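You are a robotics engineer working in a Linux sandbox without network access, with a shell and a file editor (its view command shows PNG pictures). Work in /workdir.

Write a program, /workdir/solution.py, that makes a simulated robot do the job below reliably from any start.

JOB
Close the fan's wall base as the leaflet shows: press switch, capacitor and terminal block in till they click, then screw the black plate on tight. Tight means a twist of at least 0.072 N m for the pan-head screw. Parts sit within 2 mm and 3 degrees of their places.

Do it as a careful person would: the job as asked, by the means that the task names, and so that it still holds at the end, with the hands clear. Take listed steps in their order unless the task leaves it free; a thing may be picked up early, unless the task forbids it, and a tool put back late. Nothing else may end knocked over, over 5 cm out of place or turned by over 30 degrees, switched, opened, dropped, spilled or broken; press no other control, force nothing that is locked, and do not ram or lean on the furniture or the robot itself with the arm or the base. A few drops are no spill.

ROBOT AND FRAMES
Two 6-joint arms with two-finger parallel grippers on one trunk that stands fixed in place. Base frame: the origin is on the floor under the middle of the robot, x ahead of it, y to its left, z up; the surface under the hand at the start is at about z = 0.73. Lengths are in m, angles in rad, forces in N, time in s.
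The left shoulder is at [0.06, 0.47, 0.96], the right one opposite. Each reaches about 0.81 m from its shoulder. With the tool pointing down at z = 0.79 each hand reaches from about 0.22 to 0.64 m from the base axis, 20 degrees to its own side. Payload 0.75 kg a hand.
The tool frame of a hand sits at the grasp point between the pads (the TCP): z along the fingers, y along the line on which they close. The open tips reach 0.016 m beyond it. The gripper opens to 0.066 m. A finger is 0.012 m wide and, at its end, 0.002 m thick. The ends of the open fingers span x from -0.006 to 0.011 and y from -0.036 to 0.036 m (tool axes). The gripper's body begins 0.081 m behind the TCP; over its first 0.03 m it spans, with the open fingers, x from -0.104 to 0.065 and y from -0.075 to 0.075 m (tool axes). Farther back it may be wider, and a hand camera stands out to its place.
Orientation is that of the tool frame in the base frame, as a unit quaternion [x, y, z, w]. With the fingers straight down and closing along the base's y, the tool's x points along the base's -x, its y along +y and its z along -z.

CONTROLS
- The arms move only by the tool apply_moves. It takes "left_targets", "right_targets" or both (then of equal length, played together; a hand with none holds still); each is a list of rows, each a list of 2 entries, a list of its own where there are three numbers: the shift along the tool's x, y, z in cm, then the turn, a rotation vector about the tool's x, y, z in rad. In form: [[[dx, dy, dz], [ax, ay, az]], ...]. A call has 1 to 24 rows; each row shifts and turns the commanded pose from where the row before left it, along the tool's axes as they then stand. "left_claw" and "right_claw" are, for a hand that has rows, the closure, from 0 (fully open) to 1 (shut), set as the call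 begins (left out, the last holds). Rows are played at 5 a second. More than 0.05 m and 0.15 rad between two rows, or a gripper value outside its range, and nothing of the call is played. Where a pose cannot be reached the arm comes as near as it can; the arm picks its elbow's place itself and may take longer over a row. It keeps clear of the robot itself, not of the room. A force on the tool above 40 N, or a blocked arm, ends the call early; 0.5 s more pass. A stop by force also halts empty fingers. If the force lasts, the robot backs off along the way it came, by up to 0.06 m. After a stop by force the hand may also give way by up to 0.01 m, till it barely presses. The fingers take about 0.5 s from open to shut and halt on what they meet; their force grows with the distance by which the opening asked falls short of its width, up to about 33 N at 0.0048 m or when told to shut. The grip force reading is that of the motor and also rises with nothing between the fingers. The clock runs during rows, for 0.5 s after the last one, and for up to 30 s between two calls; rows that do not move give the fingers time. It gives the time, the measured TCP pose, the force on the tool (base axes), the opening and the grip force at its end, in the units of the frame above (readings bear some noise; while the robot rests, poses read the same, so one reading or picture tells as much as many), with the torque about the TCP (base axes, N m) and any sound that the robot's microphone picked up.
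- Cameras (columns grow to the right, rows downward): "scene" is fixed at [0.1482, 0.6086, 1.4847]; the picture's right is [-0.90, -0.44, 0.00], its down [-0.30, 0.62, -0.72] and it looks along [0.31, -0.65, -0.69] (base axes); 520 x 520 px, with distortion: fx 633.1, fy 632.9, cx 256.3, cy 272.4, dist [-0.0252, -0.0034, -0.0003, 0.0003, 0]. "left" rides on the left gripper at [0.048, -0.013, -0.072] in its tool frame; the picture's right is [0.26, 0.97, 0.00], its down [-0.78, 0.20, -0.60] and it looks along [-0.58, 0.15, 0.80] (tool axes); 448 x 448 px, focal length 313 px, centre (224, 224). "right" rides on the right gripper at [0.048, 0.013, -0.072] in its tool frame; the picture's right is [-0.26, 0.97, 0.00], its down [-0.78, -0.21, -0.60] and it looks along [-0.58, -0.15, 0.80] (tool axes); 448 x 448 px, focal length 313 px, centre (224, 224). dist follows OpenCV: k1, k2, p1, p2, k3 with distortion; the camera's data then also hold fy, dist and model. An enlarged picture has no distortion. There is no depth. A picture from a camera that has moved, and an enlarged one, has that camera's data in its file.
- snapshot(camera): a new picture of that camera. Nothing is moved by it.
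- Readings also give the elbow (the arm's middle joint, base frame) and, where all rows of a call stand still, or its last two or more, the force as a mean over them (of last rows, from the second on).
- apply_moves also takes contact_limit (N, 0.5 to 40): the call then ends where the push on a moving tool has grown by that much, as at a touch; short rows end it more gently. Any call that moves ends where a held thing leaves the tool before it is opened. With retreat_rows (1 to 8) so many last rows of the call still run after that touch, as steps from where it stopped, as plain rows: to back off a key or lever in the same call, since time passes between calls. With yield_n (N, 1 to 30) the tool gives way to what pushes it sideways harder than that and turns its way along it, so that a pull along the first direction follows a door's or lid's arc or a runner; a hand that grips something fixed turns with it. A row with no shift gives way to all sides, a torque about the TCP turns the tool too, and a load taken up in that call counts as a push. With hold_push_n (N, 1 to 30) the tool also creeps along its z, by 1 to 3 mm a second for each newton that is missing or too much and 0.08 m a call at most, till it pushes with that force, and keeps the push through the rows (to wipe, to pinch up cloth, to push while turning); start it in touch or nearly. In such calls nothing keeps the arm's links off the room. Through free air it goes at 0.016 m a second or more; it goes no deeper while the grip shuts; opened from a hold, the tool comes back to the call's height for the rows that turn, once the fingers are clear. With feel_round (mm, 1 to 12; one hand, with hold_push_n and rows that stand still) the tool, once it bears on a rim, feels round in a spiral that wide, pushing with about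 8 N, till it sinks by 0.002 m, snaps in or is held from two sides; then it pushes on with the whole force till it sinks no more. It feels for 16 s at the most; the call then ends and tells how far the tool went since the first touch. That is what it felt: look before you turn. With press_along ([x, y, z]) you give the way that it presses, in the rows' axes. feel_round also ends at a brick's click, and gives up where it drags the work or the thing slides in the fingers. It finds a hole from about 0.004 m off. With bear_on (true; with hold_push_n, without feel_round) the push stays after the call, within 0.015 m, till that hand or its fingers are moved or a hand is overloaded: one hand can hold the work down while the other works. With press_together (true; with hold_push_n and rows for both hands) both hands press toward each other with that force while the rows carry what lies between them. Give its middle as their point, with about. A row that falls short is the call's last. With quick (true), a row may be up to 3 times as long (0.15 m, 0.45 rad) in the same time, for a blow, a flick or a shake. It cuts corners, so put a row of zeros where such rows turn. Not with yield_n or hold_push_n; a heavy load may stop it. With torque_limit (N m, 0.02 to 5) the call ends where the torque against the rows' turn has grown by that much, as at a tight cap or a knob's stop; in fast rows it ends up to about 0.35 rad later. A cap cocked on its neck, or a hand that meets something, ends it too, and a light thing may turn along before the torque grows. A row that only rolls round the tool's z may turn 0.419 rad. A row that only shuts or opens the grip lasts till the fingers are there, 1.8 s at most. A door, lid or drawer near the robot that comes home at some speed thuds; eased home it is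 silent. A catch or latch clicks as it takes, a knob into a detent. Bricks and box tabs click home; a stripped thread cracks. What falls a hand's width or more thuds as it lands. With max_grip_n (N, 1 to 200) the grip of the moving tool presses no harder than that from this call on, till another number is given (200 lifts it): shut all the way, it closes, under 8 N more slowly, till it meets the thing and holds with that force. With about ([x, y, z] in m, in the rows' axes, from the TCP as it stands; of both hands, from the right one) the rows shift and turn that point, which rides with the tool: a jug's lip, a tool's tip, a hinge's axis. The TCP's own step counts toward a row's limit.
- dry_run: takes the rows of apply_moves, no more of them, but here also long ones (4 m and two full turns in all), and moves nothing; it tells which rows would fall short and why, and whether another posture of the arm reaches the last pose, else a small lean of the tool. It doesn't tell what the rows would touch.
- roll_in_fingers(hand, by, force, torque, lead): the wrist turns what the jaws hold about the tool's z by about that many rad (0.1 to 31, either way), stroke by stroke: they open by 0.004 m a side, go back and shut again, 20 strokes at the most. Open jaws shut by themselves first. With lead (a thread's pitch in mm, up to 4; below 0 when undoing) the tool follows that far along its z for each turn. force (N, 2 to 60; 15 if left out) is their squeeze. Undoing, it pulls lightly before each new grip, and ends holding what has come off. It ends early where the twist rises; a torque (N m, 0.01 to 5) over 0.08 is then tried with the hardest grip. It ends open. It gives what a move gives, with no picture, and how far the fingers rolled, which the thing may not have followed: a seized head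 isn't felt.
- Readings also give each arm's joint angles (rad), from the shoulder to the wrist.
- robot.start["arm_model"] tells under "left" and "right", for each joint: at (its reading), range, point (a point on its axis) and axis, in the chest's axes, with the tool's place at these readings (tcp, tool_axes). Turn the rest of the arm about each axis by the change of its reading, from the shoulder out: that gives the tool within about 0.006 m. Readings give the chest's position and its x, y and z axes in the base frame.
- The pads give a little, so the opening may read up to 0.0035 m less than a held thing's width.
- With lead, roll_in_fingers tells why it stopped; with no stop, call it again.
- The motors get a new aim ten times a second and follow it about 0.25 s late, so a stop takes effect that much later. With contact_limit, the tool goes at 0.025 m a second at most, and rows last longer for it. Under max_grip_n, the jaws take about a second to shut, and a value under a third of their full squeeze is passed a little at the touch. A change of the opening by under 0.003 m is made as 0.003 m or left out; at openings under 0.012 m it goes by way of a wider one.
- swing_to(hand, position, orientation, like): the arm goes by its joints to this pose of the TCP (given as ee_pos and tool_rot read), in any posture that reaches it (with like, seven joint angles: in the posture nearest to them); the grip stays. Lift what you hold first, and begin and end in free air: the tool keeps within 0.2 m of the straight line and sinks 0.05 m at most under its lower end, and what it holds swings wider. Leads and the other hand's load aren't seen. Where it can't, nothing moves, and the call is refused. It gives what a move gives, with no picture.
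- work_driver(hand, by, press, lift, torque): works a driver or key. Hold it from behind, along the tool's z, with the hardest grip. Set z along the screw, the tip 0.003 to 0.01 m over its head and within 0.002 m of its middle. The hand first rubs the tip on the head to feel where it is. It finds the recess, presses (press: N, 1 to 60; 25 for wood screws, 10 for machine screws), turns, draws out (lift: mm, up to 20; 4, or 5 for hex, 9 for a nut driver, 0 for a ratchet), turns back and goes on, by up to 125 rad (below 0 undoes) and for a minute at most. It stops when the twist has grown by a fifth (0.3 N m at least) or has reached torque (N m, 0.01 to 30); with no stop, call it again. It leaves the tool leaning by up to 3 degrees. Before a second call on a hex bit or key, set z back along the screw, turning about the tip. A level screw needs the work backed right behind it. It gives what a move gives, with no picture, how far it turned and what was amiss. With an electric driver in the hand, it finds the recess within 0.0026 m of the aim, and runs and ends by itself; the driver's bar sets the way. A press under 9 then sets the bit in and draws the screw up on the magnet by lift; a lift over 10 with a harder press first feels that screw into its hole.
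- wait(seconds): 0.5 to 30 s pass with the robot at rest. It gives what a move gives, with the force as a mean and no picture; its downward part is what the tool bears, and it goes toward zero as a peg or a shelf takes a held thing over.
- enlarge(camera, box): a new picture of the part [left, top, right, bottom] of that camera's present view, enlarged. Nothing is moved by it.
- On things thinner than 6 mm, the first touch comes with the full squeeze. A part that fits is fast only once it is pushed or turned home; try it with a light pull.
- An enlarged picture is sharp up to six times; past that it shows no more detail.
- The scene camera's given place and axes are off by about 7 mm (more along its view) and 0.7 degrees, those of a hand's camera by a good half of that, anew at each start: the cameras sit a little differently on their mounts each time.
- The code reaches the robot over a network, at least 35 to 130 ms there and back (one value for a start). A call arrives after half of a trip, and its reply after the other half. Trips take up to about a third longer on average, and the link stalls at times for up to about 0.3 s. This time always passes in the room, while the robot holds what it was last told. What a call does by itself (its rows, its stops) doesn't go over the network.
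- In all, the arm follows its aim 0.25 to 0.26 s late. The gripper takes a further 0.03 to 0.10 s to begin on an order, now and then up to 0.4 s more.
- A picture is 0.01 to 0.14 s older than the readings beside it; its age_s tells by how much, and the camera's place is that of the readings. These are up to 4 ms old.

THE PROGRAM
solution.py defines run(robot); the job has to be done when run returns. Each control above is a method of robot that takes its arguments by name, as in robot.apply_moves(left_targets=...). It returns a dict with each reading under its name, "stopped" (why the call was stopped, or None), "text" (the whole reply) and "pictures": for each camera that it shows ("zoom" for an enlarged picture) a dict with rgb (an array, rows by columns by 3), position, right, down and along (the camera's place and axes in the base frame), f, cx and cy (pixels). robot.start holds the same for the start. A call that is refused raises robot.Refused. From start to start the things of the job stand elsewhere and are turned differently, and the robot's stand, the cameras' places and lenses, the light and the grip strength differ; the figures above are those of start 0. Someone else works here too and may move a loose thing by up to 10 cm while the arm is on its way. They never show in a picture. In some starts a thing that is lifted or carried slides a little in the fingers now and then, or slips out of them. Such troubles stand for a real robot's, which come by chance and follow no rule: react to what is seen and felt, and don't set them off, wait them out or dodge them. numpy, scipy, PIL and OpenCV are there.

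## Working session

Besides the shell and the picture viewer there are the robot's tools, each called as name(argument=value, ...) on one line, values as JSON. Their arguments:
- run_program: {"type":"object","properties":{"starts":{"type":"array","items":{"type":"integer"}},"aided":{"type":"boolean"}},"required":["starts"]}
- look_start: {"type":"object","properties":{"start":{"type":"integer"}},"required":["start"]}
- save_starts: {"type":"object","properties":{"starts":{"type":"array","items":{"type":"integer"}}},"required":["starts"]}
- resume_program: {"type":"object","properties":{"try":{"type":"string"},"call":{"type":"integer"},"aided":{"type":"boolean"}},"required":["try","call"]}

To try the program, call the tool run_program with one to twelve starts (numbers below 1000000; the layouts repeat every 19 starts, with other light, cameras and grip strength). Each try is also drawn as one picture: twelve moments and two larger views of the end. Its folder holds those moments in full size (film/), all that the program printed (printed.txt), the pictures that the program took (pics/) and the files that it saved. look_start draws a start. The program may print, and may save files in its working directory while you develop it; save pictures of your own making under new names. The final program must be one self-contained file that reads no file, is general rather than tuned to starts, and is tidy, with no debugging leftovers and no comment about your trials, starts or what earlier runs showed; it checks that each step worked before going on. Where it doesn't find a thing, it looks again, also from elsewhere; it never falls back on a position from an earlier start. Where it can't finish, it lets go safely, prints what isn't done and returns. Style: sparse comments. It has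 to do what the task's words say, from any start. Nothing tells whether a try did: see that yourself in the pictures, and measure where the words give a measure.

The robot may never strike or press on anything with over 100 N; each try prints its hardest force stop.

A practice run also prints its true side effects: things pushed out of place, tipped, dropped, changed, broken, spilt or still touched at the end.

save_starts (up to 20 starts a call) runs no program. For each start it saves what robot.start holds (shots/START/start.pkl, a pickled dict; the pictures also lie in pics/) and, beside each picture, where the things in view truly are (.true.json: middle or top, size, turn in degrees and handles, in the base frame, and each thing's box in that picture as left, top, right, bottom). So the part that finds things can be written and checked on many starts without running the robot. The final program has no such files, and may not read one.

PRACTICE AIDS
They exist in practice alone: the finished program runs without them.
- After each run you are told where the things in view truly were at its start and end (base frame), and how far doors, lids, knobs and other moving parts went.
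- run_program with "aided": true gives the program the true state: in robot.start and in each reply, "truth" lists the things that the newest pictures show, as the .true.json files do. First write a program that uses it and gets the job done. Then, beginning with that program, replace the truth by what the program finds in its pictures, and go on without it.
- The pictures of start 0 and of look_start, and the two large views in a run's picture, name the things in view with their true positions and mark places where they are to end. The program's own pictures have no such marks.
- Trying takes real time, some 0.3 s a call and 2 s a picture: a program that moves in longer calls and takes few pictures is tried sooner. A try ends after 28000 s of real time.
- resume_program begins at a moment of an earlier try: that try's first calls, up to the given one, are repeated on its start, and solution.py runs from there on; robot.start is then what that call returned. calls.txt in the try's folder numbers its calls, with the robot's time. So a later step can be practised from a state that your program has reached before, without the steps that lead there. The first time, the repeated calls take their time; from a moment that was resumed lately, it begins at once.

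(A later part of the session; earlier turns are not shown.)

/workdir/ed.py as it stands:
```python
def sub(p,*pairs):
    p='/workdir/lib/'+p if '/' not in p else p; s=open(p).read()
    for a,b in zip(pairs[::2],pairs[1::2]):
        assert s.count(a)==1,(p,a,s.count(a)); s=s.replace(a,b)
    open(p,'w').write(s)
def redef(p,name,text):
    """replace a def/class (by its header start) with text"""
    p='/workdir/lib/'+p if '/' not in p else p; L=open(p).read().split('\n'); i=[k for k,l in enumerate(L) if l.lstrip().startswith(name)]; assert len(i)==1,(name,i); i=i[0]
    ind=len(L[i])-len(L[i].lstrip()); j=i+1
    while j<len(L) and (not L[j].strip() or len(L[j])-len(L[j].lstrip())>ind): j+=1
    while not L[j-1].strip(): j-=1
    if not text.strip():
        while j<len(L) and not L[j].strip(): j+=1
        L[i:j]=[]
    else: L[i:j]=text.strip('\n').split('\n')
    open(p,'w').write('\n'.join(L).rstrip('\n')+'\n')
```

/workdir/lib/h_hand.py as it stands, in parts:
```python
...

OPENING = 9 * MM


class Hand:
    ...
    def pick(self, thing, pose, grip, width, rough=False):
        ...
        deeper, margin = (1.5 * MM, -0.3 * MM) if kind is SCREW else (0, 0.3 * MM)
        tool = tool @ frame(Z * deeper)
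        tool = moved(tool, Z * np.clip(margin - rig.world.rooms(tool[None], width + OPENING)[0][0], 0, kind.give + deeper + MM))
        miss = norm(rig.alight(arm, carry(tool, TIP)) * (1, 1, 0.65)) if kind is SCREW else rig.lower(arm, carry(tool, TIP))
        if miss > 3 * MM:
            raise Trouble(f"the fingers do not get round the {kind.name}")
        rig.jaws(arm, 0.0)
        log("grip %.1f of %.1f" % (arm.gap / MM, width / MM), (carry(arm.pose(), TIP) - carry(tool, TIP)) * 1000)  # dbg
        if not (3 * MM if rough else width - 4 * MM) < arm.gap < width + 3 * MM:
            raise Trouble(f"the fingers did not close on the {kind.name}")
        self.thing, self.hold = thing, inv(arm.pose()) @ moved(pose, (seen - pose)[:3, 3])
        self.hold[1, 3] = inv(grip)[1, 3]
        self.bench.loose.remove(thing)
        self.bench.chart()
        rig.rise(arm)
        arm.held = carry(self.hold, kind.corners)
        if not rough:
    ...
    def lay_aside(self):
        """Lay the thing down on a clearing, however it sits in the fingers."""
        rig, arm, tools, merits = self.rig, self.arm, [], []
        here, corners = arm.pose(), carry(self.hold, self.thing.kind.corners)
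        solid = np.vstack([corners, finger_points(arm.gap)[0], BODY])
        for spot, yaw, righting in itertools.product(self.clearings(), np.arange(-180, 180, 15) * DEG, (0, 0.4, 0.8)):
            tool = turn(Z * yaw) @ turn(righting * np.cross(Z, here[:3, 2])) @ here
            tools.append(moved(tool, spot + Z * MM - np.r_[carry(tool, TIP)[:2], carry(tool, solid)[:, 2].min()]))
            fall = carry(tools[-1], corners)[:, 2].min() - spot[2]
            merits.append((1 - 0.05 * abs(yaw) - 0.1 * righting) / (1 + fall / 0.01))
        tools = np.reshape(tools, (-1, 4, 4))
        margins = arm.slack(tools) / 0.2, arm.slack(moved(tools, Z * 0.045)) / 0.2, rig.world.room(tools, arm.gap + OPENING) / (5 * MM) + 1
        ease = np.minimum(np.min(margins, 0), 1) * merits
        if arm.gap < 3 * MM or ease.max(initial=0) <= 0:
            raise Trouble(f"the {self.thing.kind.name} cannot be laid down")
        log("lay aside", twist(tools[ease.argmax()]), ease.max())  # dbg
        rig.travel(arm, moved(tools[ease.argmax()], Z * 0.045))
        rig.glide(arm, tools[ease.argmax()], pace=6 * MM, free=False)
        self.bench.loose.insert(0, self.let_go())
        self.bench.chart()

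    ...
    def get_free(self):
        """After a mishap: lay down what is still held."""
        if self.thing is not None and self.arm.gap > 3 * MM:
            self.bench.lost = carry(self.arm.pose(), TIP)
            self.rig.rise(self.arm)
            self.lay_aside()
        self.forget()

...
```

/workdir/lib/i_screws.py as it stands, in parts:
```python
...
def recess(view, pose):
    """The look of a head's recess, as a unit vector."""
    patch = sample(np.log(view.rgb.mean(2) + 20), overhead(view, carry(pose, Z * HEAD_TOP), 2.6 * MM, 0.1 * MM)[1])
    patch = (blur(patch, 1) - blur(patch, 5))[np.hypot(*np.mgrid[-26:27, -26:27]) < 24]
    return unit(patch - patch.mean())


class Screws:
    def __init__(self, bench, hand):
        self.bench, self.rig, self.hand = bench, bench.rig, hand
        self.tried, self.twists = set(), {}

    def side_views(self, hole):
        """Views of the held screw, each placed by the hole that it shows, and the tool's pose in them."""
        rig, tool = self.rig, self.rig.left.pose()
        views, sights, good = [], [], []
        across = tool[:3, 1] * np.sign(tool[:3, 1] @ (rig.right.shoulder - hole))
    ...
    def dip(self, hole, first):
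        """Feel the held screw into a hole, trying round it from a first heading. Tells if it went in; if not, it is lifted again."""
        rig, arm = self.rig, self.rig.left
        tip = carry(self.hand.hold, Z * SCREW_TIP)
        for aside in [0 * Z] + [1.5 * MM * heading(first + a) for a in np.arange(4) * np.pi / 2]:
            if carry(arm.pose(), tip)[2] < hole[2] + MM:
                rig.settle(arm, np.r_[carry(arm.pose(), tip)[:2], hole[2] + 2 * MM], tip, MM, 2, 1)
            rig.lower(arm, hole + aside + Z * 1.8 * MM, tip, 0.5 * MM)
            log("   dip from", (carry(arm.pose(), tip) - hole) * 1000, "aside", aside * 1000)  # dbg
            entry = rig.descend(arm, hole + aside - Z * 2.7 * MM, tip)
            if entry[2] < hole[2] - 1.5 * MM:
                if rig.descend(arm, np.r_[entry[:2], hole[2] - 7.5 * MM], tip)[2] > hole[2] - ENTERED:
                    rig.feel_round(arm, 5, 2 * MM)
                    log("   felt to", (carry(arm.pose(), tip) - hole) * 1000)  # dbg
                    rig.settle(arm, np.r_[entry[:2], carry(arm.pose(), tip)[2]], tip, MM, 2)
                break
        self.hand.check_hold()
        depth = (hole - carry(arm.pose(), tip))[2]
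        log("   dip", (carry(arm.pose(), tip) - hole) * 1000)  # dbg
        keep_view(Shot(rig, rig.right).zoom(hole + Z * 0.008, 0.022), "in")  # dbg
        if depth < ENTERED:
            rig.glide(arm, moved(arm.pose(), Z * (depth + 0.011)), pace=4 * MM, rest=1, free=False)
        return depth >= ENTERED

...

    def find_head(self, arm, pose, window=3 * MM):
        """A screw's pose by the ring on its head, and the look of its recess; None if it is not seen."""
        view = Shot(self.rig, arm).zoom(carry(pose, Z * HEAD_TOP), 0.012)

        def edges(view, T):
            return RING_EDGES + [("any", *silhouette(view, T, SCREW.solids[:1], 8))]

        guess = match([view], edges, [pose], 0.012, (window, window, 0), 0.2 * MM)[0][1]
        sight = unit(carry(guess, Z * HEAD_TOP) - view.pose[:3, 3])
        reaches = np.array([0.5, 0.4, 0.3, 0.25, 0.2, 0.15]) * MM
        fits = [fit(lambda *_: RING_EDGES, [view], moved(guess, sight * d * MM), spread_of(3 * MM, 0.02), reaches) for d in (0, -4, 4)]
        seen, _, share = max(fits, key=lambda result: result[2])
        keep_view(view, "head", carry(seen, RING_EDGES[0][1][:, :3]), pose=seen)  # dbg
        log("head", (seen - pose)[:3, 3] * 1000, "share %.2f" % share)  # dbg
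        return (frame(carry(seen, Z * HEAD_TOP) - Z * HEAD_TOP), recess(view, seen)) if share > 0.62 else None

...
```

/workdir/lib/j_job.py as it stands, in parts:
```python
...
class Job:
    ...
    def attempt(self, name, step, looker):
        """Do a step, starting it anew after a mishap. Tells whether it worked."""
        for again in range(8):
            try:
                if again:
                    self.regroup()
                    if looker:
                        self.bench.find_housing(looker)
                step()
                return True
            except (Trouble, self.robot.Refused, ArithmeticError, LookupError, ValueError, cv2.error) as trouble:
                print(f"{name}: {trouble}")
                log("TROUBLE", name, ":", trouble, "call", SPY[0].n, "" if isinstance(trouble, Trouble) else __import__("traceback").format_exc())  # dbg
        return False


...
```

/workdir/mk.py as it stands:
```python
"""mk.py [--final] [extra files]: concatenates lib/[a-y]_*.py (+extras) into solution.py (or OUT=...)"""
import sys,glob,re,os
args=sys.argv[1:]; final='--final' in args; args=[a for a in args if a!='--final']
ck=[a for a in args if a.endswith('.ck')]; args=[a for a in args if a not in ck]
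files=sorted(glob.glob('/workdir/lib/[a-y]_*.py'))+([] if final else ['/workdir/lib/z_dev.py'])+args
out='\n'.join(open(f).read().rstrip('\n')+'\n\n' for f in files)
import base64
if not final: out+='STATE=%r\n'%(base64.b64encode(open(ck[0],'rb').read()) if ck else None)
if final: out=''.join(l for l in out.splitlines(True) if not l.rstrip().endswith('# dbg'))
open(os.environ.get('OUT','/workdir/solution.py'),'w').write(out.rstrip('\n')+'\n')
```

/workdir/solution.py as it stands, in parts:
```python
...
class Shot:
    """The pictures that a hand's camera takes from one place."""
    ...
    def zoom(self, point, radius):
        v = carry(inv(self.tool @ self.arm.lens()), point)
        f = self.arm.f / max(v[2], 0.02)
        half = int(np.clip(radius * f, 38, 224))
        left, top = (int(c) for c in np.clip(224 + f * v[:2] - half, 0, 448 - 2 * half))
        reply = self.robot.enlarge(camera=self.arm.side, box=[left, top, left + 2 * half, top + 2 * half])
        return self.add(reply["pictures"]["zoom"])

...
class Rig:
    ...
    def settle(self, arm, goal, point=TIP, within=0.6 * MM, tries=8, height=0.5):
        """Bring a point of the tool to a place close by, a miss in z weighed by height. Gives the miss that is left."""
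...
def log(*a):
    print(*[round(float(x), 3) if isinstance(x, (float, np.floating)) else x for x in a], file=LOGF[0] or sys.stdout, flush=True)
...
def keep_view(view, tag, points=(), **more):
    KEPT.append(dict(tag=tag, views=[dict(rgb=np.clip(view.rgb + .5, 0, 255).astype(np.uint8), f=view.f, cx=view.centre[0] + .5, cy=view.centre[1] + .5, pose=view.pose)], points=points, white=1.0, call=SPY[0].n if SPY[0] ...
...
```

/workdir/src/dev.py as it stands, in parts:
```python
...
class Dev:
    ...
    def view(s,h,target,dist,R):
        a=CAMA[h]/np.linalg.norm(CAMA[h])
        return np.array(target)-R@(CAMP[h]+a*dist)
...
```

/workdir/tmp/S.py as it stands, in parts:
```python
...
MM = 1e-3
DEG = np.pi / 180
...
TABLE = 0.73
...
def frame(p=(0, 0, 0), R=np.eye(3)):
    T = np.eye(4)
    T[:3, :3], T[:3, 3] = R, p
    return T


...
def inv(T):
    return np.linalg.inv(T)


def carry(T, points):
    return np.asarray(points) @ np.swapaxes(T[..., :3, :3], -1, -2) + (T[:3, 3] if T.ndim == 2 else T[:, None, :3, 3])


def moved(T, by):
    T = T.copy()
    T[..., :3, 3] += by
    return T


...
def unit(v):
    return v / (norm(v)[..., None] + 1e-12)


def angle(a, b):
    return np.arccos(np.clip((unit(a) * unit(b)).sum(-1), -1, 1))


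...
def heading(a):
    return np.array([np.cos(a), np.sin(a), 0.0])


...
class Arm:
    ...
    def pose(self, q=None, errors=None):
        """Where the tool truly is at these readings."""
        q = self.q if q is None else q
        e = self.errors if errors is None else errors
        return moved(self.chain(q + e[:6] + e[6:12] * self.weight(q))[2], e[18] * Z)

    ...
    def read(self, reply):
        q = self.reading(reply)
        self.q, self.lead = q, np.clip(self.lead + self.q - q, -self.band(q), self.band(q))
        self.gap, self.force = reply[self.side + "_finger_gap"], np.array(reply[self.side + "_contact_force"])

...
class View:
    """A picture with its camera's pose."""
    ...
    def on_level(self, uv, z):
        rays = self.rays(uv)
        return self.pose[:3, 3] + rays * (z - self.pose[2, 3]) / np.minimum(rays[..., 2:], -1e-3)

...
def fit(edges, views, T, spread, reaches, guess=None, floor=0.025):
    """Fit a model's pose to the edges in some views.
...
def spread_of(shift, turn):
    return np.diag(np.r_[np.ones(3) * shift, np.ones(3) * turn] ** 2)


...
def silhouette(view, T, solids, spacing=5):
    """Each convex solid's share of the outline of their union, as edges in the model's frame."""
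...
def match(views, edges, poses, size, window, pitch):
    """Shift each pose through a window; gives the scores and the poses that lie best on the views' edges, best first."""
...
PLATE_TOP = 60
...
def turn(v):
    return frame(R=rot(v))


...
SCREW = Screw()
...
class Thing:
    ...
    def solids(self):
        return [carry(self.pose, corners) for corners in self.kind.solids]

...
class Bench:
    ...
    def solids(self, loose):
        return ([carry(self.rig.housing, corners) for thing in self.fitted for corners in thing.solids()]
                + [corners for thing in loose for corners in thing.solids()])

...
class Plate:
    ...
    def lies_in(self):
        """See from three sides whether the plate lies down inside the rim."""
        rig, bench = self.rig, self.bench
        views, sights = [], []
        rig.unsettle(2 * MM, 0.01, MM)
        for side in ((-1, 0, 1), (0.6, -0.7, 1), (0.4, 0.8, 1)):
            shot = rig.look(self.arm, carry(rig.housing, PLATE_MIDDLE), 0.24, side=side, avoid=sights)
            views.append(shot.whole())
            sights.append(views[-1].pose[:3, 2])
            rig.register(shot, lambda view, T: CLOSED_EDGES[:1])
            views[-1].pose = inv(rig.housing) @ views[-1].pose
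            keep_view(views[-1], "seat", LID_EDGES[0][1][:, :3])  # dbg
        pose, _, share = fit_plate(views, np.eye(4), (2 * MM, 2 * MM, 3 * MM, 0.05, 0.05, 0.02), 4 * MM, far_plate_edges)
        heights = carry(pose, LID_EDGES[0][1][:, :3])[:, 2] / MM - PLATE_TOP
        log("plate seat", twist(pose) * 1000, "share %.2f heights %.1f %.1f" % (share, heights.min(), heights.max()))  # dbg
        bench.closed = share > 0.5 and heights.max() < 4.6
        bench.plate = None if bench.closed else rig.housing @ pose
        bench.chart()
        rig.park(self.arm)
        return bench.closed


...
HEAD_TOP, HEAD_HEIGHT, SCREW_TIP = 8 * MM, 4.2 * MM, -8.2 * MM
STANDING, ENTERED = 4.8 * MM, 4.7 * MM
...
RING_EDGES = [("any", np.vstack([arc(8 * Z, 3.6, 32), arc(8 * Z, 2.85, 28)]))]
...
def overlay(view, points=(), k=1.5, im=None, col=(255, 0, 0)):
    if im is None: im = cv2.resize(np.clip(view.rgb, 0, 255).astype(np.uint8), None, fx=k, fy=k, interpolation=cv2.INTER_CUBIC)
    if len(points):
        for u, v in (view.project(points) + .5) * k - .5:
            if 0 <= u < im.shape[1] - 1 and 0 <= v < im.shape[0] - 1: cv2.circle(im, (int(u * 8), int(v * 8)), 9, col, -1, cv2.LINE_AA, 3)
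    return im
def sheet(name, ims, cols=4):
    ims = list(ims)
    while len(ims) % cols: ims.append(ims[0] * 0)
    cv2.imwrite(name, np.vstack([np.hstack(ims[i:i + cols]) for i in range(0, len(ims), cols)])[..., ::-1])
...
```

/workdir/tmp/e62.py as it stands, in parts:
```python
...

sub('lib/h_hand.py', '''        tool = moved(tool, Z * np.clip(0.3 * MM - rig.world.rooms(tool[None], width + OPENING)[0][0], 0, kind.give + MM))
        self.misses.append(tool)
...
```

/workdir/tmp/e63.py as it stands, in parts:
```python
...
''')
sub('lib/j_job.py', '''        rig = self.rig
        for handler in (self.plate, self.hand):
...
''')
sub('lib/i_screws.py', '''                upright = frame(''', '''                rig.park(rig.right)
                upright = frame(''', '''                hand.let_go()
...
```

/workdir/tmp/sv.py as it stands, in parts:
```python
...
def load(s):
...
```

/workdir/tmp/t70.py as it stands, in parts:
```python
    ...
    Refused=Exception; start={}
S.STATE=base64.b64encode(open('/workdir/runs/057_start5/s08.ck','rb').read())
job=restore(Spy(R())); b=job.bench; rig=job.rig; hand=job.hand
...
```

```bash
cd /workdir; OUT=tmp/S.py python mk.py; sed -n '/^def match(/,/^def peaks/p' lib/c_vision.py; cat > tmp/t71.py <<'E'
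from S import *
def edges(view, T): return RING_EDGES + [("any", *silhouette(view, T, SCREW.solids[:1], 8))]
def find(view,pose,window,leans,spread):
    top=frame(Z*HEAD_TOP)
    poses=[pose@top@turn(v)@inv(top) for v in leans]
    out=[]
    for sc,guess in match([view], edges, poses, 0.012, (window, window, 0), 0.2 * MM)[:3]:
        sight = unit(carry(guess, Z * HEAD_TOP) - view.pose[:3, 3])
        reaches = np.array([0.5, 0.4, 0.3, 0.25, 0.2, 0.15]) * MM
        fits = [fit(lambda *_: RING_EDGES, [view], moved(guess, sight * d * MM), spread_of(3 * MM, spread), reaches) for d in (0, -4, 4)]
        seen, _, share = max(fits, key=lambda result: result[2]); out.append((share,sc,seen))
    return max(out,key=lambda o:o[0])
ims=[]
L=[d for d in pickle.load(open('/workdir/runs/'+sys.argv[1],'rb')) if d['tag']=='head']
for d in L[int(sys.argv[2]):][:int(sys.argv[3])]:
    p=d['views'][-1]; v=View(p,p['pose'])
    z=TABLE+PLATE_TOP*MM+STANDING/2+HEAD_HEIGHT
    c=v.on_level(np.array([v.size/2,v.size/2]),z); pose=frame(c-Z*HEAD_TOP)
    t0=time.time(); a=find(v,pose,6*MM,[0*Z],.02); t1=time.time()
    b=find(v,pose,6*MM,[.3*heading(x) for x in np.arange(12)*np.pi/6],.05)
    print(d['call'],'up %.2f %.2f'%a[:2],(carry(a[2],Z*HEAD_TOP)-c)*1000,'lean %.2f %.2f'%b[:2],(carry(b[2],Z*HEAD_TOP)-c)*1000,b[2][:3,2],'%.1f %.1f'%(t1-t0,time.time()-t1))
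    v.rgb=255*(v.rgb/255)**.7; ims.append(overlay(v,carry(b[2],RING_EDGES[0][1][::2,:3]),k=.7))
sheet('out.png',ims,4)
E
cd tmp; python t71.py 058_start2/log.pkl 0 16
```

```text
def match(views, edges, poses, size, window, pitch):
    """Shift each pose through a window; gives the scores and the poses that lie best on the views' edges, best first."""
    centre, n = poses[0][:3, 3], int(norm(np.array(window)) / pitch) + 1
    half = n + int(size / pitch)
    shifts = np.stack(np.meshgrid(*[np.arange(-w, w + 1e-6, 1.5 * pitch) for w in window]), -1).reshape(-1, 3)
    totals = np.zeros((len(poses), len(shifts)), np.float32)
    for view in views:
        maps, origin, step = {}, view.project(centre), pitch * view.scale(centre)
        column, row = np.clip(np.round((view.project(centre + shifts) - origin) / step) + n, 0, 2 * n).astype(int).T
        for T, total in zip(poses, totals):
            score, count = np.zeros((2 * n + 1,) * 2, np.float32), 0
            for tone, E in edges(view, T):
                if tone not in maps:
                    maps[tone] = edge_maps(view, tone, centre, pitch, half)
                a, b = (view.project(carry(T, E[:, :3] + k * E[:, 3:])) for k in (0, 1e-4))
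                ways = np.round(np.arctan2(a[:, 0] - b[:, 0], b[:, 1] - a[:, 1]) * 8 / np.pi).astype(int)
                for (u, v), way in zip(np.clip(np.round((a - origin) / step) + half, n, 2 * half - n).astype(int), ways):
                    score += maps[tone][way % 16][v - n:v + n + 1, u - n:u + n + 1]
                count += len(E)
            total += cv2.dilate(score, np.ones((3, 3)))[row, column] / (count + 4) / len(views)
    best = [(total.max(), moved(T, shifts[total.argmax()])) for T, total in zip(poses, totals)]
    return sorted(best, key=lambda item: -item[0])


def peaks(response, floor, apart):
682 up 0.52 0.45 [ 2.01 -2.19  0.67] lean 0.97 0.50 [ 3.54 -1.97  3.74] [ 0.01 -0.31  0.95] 0.1 0.1
684 up 0.42 0.40 [ 1.9  -5.98 -4.88] lean 0.83 0.46 [ 3.79 -1.76  3.47] [ 0.03 -0.31  0.95] 0.1 0.1
686 up 0.43 0.39 [ 0.65 -1.15 -0.04] lean 0.93 0.43 [ 3.32 -2.17  3.6 ] [ 0.01 -0.3   0.95] 0.1 0.1
698 up 0.72 0.47 [ 0.51 -3.52  0.08] lean 0.97 0.48 [ 0.49 -3.4   4.19] [ 0.02 -0.3   0.95] 0.1 0.1
704 up 0.37 0.43 [-2.49 -4.24 -2.13] lean 0.88 0.50 [ 0.97 -3.76  3.61] [ 0.02 -0.32  0.95] 0.1 0.1
706 up 0.33 0.41 [ 0.76 -3.65  2.8 ] lean 0.93 0.51 [ 0.91 -3.56  3.24] [ 0.02 -0.31  0.95] 0.1 0.1
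708 up 0.50 0.40 [ 0.9  -2.74  4.29] lean 0.92 0.44 [ 0.6  -3.61  2.9 ] [ 0.04 -0.3   0.95] 0.1 0.1
720 up 0.75 0.48 [ 0.88 -3.34 -0.31] lean 0.92 0.51 [ 0.86 -3.24  3.88] [ 0.07 -0.28  0.96] 0.1 0.1
726 up 0.42 0.45 [ 1.04 -2.84  5.61] lean 0.98 0.52 [ 0.51 -3.81  2.92] [ 0.03 -0.31  0.95] 0.1 0.1
728 up 0.40 0.40 [-1.21 -5.61 -2.13] lean 0.93 0.47 [ 0.63 -3.71  3.26] [ 0.03 -0.31  0.95] 0.1 0.1
730 up 0.45 0.36 [-3.03 -2.27 -2.97] lean 0.93 0.40 [ 0.74 -3.77  3.07] [ 0.04 -0.31  0.95] 0.1 0.1
742 up 0.73 0.49 [ 0.85 -3.44  0.32] lean 0.92 0.49 [ 0.74 -3.35  3.91] [ 0.06 -0.28  0.96] 0.1 0.1
748 up 0.47 0.45 [-2.05 -4.48 -2.1 ] lean 0.98 0.55 [ 0.92 -3.68  3.44] [ 0.02 -0.31  0.95] 0.1 0.1
750 up 0.43 0.41 [-2.25 -7.6  -6.02] lean 0.95 0.47 [ 0.77 -3.63  3.22] [ 0.03 -0.31  0.95] 0.1 0.1
752 up 0.37 0.39 [-0.86 -2.81  1.19] lean 0.93 0.46 [ 1.08 -3.91  3.94] [ 0.01 -0.31  0.95] 0.1 0.1
764 up 0.72 0.48 [ 0.39 -3.26 -0.01] lean 0.97 0.52 [ 0.4  -3.17  4.06] [ 0.06 -0.28  0.96] 0.1 0.1
```

```bash
cd /workdir; for s in 10 13; do echo "--- $s"; grep -av "^register\|^settle\|^hole\|^head\|^notice" runs/058_start$s/out.txt | grep -a -B26 -A8 "TROUBLE.*click" | cut -c1-200; done
```

```text
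--- 10
grip 22.8 of 23.8 [ 1.05  0.78 -1.16]
hold [ 0.07 -1.96 -0.72] [ 0.22  0.09 -0.37] share 0.91 gap 22.8
hold [0.51 1.86 0.78] [-0.63 -0.12 -0.05] share 0.98 gap 22.8
bring slack 0.50 ends 12.6 rest 25.3
locate capacitor [480.41 279.9  755.8 ] [-0.99 -0.15 -0.01] share 0.75 likeness 3.09 sure 0.12 <capacitor 3mm tilt 90>
locate capacitor [480.14 279.88 756.29] [-0.99 -0.17  0.  ] share 0.72 likeness 3.05 sure 0.34 <capacitor 3mm tilt 90>
grounded 1.385 -0.61
plan capacitor direct 0.90 chosen 0.90 here 1.00 last 1.00 lean 50 None
pregrasp [ 1.76  0.24 -0.61] share 1.00
grip 12.7 of 13.8 [ 0.25 -0.51  0.36]
hold [ 0.28 -1.44  0.56] [-0.36 -0.   -0.3 ] share 0.95 gap 12.7
hold [ 0.21  4.74 -0.31] [-0.01  0.04  1.02] share 0.84 gap 12.7
bring slack 0.44 ends 3.2 rest 11.8
down [ 0.85  5.7  42.39]
down [ 0.53  5.72 38.24]
lean [-0.77  7.15 34.26]
  [320 apply_moves t=528] the left tool went since the first touch: [0.0003, -0.0005, -0.0012]
felt None [5.0, -3.7, 7.8] gap 12.7
lean [-0.1   6.7  33.22]
press 4 [-0.24  0.57  4.47] [-3.7, 3.9, 12.6]
press 8 [-0.24  0.57  4.47] [-0.8, -0.4, 15.0]
press 12 [-0.23  0.46  4.35] [-6.1, 7.5, 16.7]
press 16 [-0.13  0.46  4.33] [3.4, -3.5, 19.9]
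press 20 [-0.13  0.47  4.33] [-3.6, 3.6, 23.5]
press 24 [-0.05  0.48  4.38] [-7.0, 8.6, 25.0]
press 28 [-0.06  0.4   4.34] [-4.2, 3.9, 28.7]
TROUBLE pressing in the capacitor : the capacitor does not click home call 339 
locate capacitor [410.92  42.47 774.75] [-0.03 -0.21  0.98] share 0.76 likeness 2.26 sure 0.10 <capacitor 2mm tilt 13>
locate capacitor [410.77  42.24 774.96] [-0.02 -0.23  0.97] share 0.74 likeness 2.09 sure 0.15 <capacitor 2mm tilt 13>
locate capacitor [410.83  42.29 774.94] [-0.02 -0.23  0.97] share 0.71 likeness 2.02 sure 0.33 <capacitor 2mm tilt 13>
grounded 13.028 -0.687
plan capacitor direct 1.00 chosen 1.00 here 1.00 last 1.00 lean 8 None
pregrasp [ 1.55 -0.26 -0.9 ] share 0.83
grip 12.7 of 13.8 [ 0.43 -0.34  1.39]
hold [0.19 1.28 0.09] [-0.97 -0.02  0.23] share 0.93 gap 12.7
--- 13
locate capacitor [430.15 395.6  746.66] [0.02 1.   0.03] share 0.73 likeness 2.92 sure 0.49 <capacitor 3mm tilt 90>
grounded 5.064 0.757
plan capacitor direct 0.82 chosen 0.82 here 1.00 last 1.00 lean 45 None
pregrasp [ 0.88  0.04 -0.92] share 0.99
grip 34.7 of 35.8 [1.32 0.42 0.07]
hold [-0.01  3.69 -0.05] [-0.06 -0.07 -0.6 ] share 1.00 gap 34.7
hold [0.07 0.57 0.07] [-0.1  -0.04  0.08] share 1.00 gap 34.7
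bring slack 0.46 ends 8.0 rest 8.0
down [-0.54  5.97 41.85]
down [-0.05  7.05 36.24]
lean [ 0.77  7.46 34.62]
  [340 apply_moves t=520] the left tool went since the first touch: [0.0001, 0.0003, -0.0007]
felt None [-2.8, 6.5, 14.9] gap 34.7
lean [ 2.26  6.95 28.95]
press 4 [-1.81  2.74  0.19] [5.2, -5.5, 8.1]
press 8 [-1.8   2.72  0.18] [-6.8, 9.0, 10.1]
press 12 [-1.73  2.73  0.13] [-0.6, 0.9, 14.4]
press 16 [-1.63  2.73  0.12] [0.6, -1.2, 16.7]
press 20 [-1.66  2.69  0.13] [-2.1, 3.3, 18.4]
press 24 [-1.52  2.71  0.11] [-3.6, 4.3, 22.1]
press 28 [-1.4   2.59  0.02] [3.9, -5.3, 25.0]
press 32 [-1.44  2.64  0.02] [2.7, -2.6, 27.4]
press 36 [-1.31  2.6   0.02] [2.6, -2.4, 30.8]
press 40 [-1.31  2.6  -0.07] [2.1, -0.8, 34.6]
press 44 [-1.4   2.58  0.  ] [-5.2, 8.0, 34.2]
press 48 [-1.44  2.62 -0.02] [-8.8, 11.4, 35.5]
TROUBLE pressing in the capacitor : the capacitor does not click home call 363 
locate capacitor [407.86  40.35 770.25] [-0.02  0.02 -1.  ] share 0.72 likeness 1.82 sure 0.11 <capacitor 2mm tilt 180>
locate capacitor [407.73  40.36 770.57] [-0.03  0.02 -1.  ] share 0.69 likeness 1.70 sure 0.18 <capacitor 2mm tilt 180>
locate capacitor [407.7   40.41 770.48] [-0.04  0.01 -1.  ] share 0.63 likeness 1.81 sure 0.31 <capacitor 2mm tilt 180>
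grounded 2.146 None
plan capacitor direct -0.90 chosen 0.43 here 0.90 last 1.00 lean 40 [0.44 0.4  0.76 1.55 0.27 0.27]
pregrasp [ 0.98 -0.23  0.53] share 0.51
grip 13.0 of 13.8 [ 0.44  0.17 -0.36]
hold [-1.49  0.56  1.76] [-2.35  0.09  0.89] share 0.89 gap 13.0
```

```bash
cd /workdir; for s in 7 16; do echo "--- $s"; grep -av "^register\|^hole\|^notice" runs/058_start$s/out.txt | grep -a -B12 -A8 "TROUBLE.*blocked" | cut -c1-200; done; grep -ah "TROUBLE" runs/058_*/out.txt | sed 's/call.*//; s/screw [1-4]/screw/' | sort | uniq -c | sort -rn
```

```text
--- 7
stroke 2.36 height 0.70 like 0.06 stalls 0 [ 0.19 -0.36] [] [(0.787, 109.0, 0)]
settle 8 off 0.6
   at [-0.46  1.09  1.1 ]
   grip 5.1 [-3.58  2.21  1.09]
head [ 0.65 -0.03 -0.58] share 1.00
stroke 0.79 height 0.12 like 0.00 stalls 0 [ 0.88 -0.39] [] [(0.787, 98.0, 0)]
settle 8 off 1.9
   at [-0.4   2.86  0.48]
   grip 7.8 [-2.5   0.93  1.04]
head [-2.04  0.51  0.25] share 0.92
stroke 0.79 height 0.37 like 0.60 stalls 1 [-1.1   0.15] [] [(0.787, 100.0, 0)]
blocked left [0.68 0.72 1.33 0.06 1.04 1.73] [-8.9 17.5 21.1] [-1.45 -4.36  0.66] apart 369 room -0
TROUBLE fastening screw 2 : the left hand is blocked call 945 
head [-0.4   0.12  0.44] share 0.98
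head [-0.81 -0.55 -0.96] share 0.90
settle 1 off 0.8
floor left 1.089 head over it 0.348 -2.717 0.083
settle 2 off 0.6
head [ 0.19 -0.05 -0.13] share 0.92
stroke 0.79 height 0.22 like 0.00 stalls 0 [ 0.24 -0.05] [] [(0.787, 100.0, 0)]
settle 2 off 0.7
--- 16
plan switch direct 0.49 chosen 0.49 here 1.00 last 1.00 lean 45 None
pregrasp [ 0.31 -0.05 -0.14] share 0.76
settle 4 off 0.4
grip 32.9 of 33.6 [-0.27  0.08 -0.18]
hold [-0.48  1.05 -0.23] [-0.06 -0.07  0.64] share 0.93 gap 32.9
hold [-0.15 -2.28  0.13] [-0.25 -0.03 -0.74] share 0.73 gap 32.9
bring slack 0.42 ends 3.6 rest 7.9
down [-0.52 60.43 59.79]
down [-0.73 60.27 55.31]
down [ 0.66 60.29 49.  ]
down [ 2.71 59.59 48.13]
blocked left [ 0.56  0.6   1.86  1.4   0.66 -2.16] [-11.1  11.   29.8] [-2.76  2.86 -8.26] apart 374 room -8
TROUBLE pressing in the switch : the left hand is blocked call 248 
lay aside [ 0.46  0.29  0.78  1.77  1.67 -0.72] 0.909
locate switch [468.75 288.04 781.2 ] [-0.94 -0.07 -0.33] share 0.22 likeness 2.18 sure 0.28 <nothing>
locate switch [491.65 304.21 751.13] [-0.  0. -1.] share 0.72 likeness 2.28 sure 0.31 <block 8mm tilt 180>
grounded 0.154 -0.867
plan switch direct -0.90 chosen 0.24 here 1.00 last 1.00 lean 40 [0.46 0.28 0.76 0.91 1.58 1.58]
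pregrasp [-0.46  0.08 -0.91] share 0.95
settle 1 off 0.4
grip 32.9 of 33.6 [-0.1  -0.13 -0.62]
      9 TROUBLE fastening screw : a screw's head cannot be seen 
      8 TROUBLE fastening screw : the fingers did not close on the screw 
      2 TROUBLE pressing in the capacitor : the capacitor does not click home 
      1 TROUBLE pressing in the switch : the left hand is blocked 
      1 TROUBLE pressing in the capacitor : the capacitor has shifted in the fingers 
      1 TROUBLE laying the plate on : the plate is not where it was 
      1 TROUBLE laying the plate on : the plate does not go in between the rim 
      1 TROUBLE fastening screw : the screw cannot be laid down 
      1 TROUBLE fastening screw : the left hand is blocked 
      1 TROUBLE fastening screw : the fingers do not get round the screw 
      1 TROUBLE fastening screw : a move was stopped: stopped in row 5 (left hand): the held thing left the tool; the commanded pose is now the measured one 
      1 TROUBLE fastening screw : a move was stopped: stopped in row 22 (left hand): the held thing left the tool; the commanded pose is now the measured one 
```

```bash
cd /workdir; cat > tmp/t72.py <<'E'
from S import *
import glob
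exec(open('t71.py').read().split('ims=[]')[0])
ims=[]; N=0; ups=[]
for path in sorted(glob.glob('/workdir/runs/05[678]_*/log*.pkl')):
  if '058_start2/' in path: continue
  for d in pickle.load(open(path,'rb')):
    if d['tag']!='head': continue
    N+=1
    p=d['views'][-1]; v=View(p,p['pose'])
    pose=frame(d['pose'][:3,3])
    reaches = np.array([0.5, 0.4, 0.3, 0.25, 0.2, 0.15]) * MM
    s=fit(lambda *_: RING_EDGES, [v], d['pose'], spread_of(3 * MM, .02), reaches[-2:])[2]
    ups.append(s)
    if s>.85: continue
    z=TABLE+PLATE_TOP*MM+STANDING/2+HEAD_HEIGHT
    c=v.on_level(np.array([v.size/2,v.size/2]),z); pose=frame(c-Z*HEAD_TOP)
    b=find(v,pose,6*MM,[.3*heading(x) for x in np.arange(12)*np.pi/6],.05)
    if b[0]>.7 or s<.62:
        print(path[14:],d['call'],'up %.2f'%s,'lean %.2f %.2f'%b[:2],(carry(b[2],Z*HEAD_TOP)-c)*1000,'%.0f'%(angle(b[2][:3,2],Z)/DEG), '***' if b[0]>max(.8,s+.12) else '')
        if b[0]>max(.75,s+.1): v.rgb=255*(v.rgb/255)**.7; ims.append(overlay(v,carry(b[2],RING_EDGES[0][1][::2,:3]),k=.5))
print(N,np.percentile(ups,(1,5,10,25,50)))
if ims: sheet('out.png',ims[:24],6)
E
cd tmp; time python t72.py | tail -70
```

```text
056_start1/log.pkl 162 up 0.00 lean 0.00 0.02 [-1.2 -0.6 -0. ] 17 
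056_start1/log.pkl 166 up 0.05 lean 0.10 0.07 [-4.92  2.61 -3.76] 17 
056_start1/log.pkl 169 up 0.00 lean 0.07 0.07 [ 3.39 -0.78 -0.01] 17 
057_start3/log.pkl 1389 up 0.52 lean 0.52 0.49 [ 2.38 -1.9   2.51] 20 
057_start4/log07.pkl 840 up 0.43 lean 0.57 0.37 [-4.37 -4.63 -1.15] 20 
057_start4/log07.pkl 842 up 0.37 lean 0.55 0.39 [-3.06 -5.27  1.75] 22 
057_start4/log07.pkl 844 up 0.48 lean 0.57 0.39 [-7.36 -2.6  -6.27] 19 
057_start4/log07.pkl 856 up 0.32 lean 0.88 0.39 [-2.39 -4.6   4.03] 24 ***
057_start4/log07.pkl 859 up 0.25 lean 0.52 0.44 [-3.01 -4.24  4.09] 19 
057_start4/log07.pkl 862 up 0.35 lean 0.80 0.37 [-3.01 -5.51  0.63] 26 
057_start4/log07.pkl 1095 up 0.43 lean 0.20 0.21 [-0.12 -0.33 -1.01] 18 
057_start4/log07.pkl 1098 up 0.47 lean 0.32 0.21 [-0.11  1.01 -3.51] 18 
057_start4/log07.pkl 1101 up 0.18 lean 0.38 0.17 [ 0.92  1.29 -3.42] 15 
057_start4/log08.pkl 1644 up 0.38 lean 0.47 0.50 [-0.7   2.12  3.03] 20 
057_start8/log07.pkl 619 up 0.05 lean 0.15 0.14 [-5.28 -7.17  3.62] 17 
057_start8/log07.pkl 631 up 0.10 lean 0.13 0.13 [-2.92 -4.11 -3.  ] 17 
057_start8/log07.pkl 636 up 0.07 lean 0.10 0.12 [-0.91  0.13  3.88] 17 
057_start8/log07.pkl 643 up 0.02 lean 0.13 0.14 [ 6.92 -4.66  4.02] 16 
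058_start13/log10.pkl 1617 up 0.38 lean 0.62 0.53 [-2.9  -1.57  1.22] 15 
058_start14/log07.pkl 575 up 0.28 lean 0.28 0.20 [-1.76  1.79  3.39] 18 
058_start17/log10.pkl 1304 up 0.38 lean 0.60 0.48 [ 4.04 -6.78 -3.17] 16 
058_start3/log07.pkl 613 up 0.27 lean 0.38 0.24 [ 4.42 -3.88  4.12] 15 
058_start3/log07.pkl 615 up 0.18 lean 0.35 0.23 [ 2.41 -5.8  -4.35] 18 
058_start3/log07.pkl 617 up 0.15 lean 0.48 0.22 [ 3.11 -5.61  1.62] 17 
058_start3/log07.pkl 629 up 0.32 lean 0.50 0.38 [ 1.65 -6.05  4.93] 18 
058_start3/log07.pkl 632 up 0.37 lean 0.40 0.29 [ 2.77 -4.15  4.16] 16 
058_start3/log07.pkl 635 up 0.27 lean 0.33 0.27 [ 1.94 -4.42  4.27] 17 
058_start6/log07.pkl 726 up 0.38 lean 0.28 0.20 [-1.03 -3.48  4.53] 18 
058_start6/log10.pkl 1579 up 0.38 lean 0.57 0.55 [-0.32  1.01 -0.92] 18 
1558 [0.34 0.83 0.88 0.93 0.97]
real	0m35.650s
user	0m32.022s
sys	0m1.893s
```

```bash
cd /workdir; cp -r lib lib_bak_058b 2>/dev/null; cat > tmp/e67.py <<'E'
from ed import *
F='lib/i_screws.py'
redef(F,'def find_head(','''    def find_head(self, arm, pose, window=3 * MM):
        """Where to grip a screw that stands or leans in its hole, and the look of its recess; None if it is not seen."""
        view = Shot(self.rig, arm).zoom(carry(pose, Z * HEAD_TOP), 0.012)
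        seen, share = fit_ring(view, [pose], window, 0.02)
        if share < 0.82:
            top = frame(Z * HEAD_TOP)
            poses = [pose @ top @ turn(0.3 * heading(a)) @ inv(top) for a in np.arange(12) * np.pi / 6]
            leant, better = fit_ring(view, poses, window, 0.05)
            if better > max(0.8, share + 0.12) and angle(leant[:3, 2], Z) < 22 * DEG:
                seen, share = leant, better
        keep_view(view, "head", carry(seen, RING_EDGES[0][1][:, :3]), pose=seen)  # dbg
        log("head", (seen - pose)[:3, 3] * 1000, "share %.2f lean %.0f" % (share, angle(seen[:3, 2], Z) / DEG))  # dbg
        return (frame(carry(seen, Z * 2 * MM) - Z * 2 * MM), recess(view, seen)) if share > 0.62 else None
''')
sub(F,'''class Screws:
''','''def fit_ring(view, poses, window, play):
    """The pose, near one of these, that puts the ring on a screw's head where a view shows it; and how well."""
    def edges(view, T):
        return RING_EDGES + [("any", *silhouette(view, T, SCREW.solids[:1], 8))]

    fits, reaches = [], np.array([0.5, 0.4, 0.3, 0.25, 0.2, 0.15]) * MM
    for _, guess in match([view], edges, poses, 0.012, (window, window, 0), 0.2 * MM)[:3]:
        sight = unit(carry(guess, Z * HEAD_TOP) - view.pose[:3, 3])
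        fits += [fit(lambda *_: RING_EDGES, [view], moved(guess, sight * d * MM), spread_of(3 * MM, play), reaches)
                 for d in (0, -4, 4)]
    seen, _, share = max(fits, key=lambda result: result[2])
    return seen, share


class Screws:
''')
sub(F,'''rig.settle(arm, np.r_[entry[:2], carry(arm.pose(), tip)[2]], tip, MM, 2)''','''rig.settle(arm, np.r_[(entry + hole + aside)[:2] / 2, carry(arm.pose(), tip)[2]], tip, MM, 3)''')
F='lib/h_hand.py'
sub(F,'OPENING = 9 * MM\n','OPENING = 9 * MM\nEMPTY = 1.5 * MM\n',
 '(3 * MM if rough else','(EMPTY if rough else',
 'if arm.gap < 3 * MM or ease','if arm.gap < EMPTY or ease',
 'self.arm.gap > 3 * MM:','self.arm.gap > EMPTY:')
sub('lib/j_job.py','for again in range(8):','for again in range(10):')
E
PYTHONPATH=. python tmp/e67.py && python mk.py --final && python chk.py solution.py --unused; wc solution.py
```

```text
unused local T in label_edges 1749
unused local view in label_edges 1749
unused local views in right_way_up 786
unused local T in housing_edges 1346
unused local view in housing_edges 1346
unused local score in spot 1778
unused local reply in drag 2240
unused local reply in press_home 2336
unused name Exception
long 1003 131
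long 1126 146
long 1228 132
long 1229 134
long 1282 138
long 1405 132
long 1408 154
long 1570 140
long 1571 137
long 1579 132
long 1645 131
long 1691 139
long 1791 141
long 1800 141
long 1801 132
long 1803 134
long 2009 140
long 2048 133
long 2184 137
long 2359 137
  2439  15467 121153 solution.py
```

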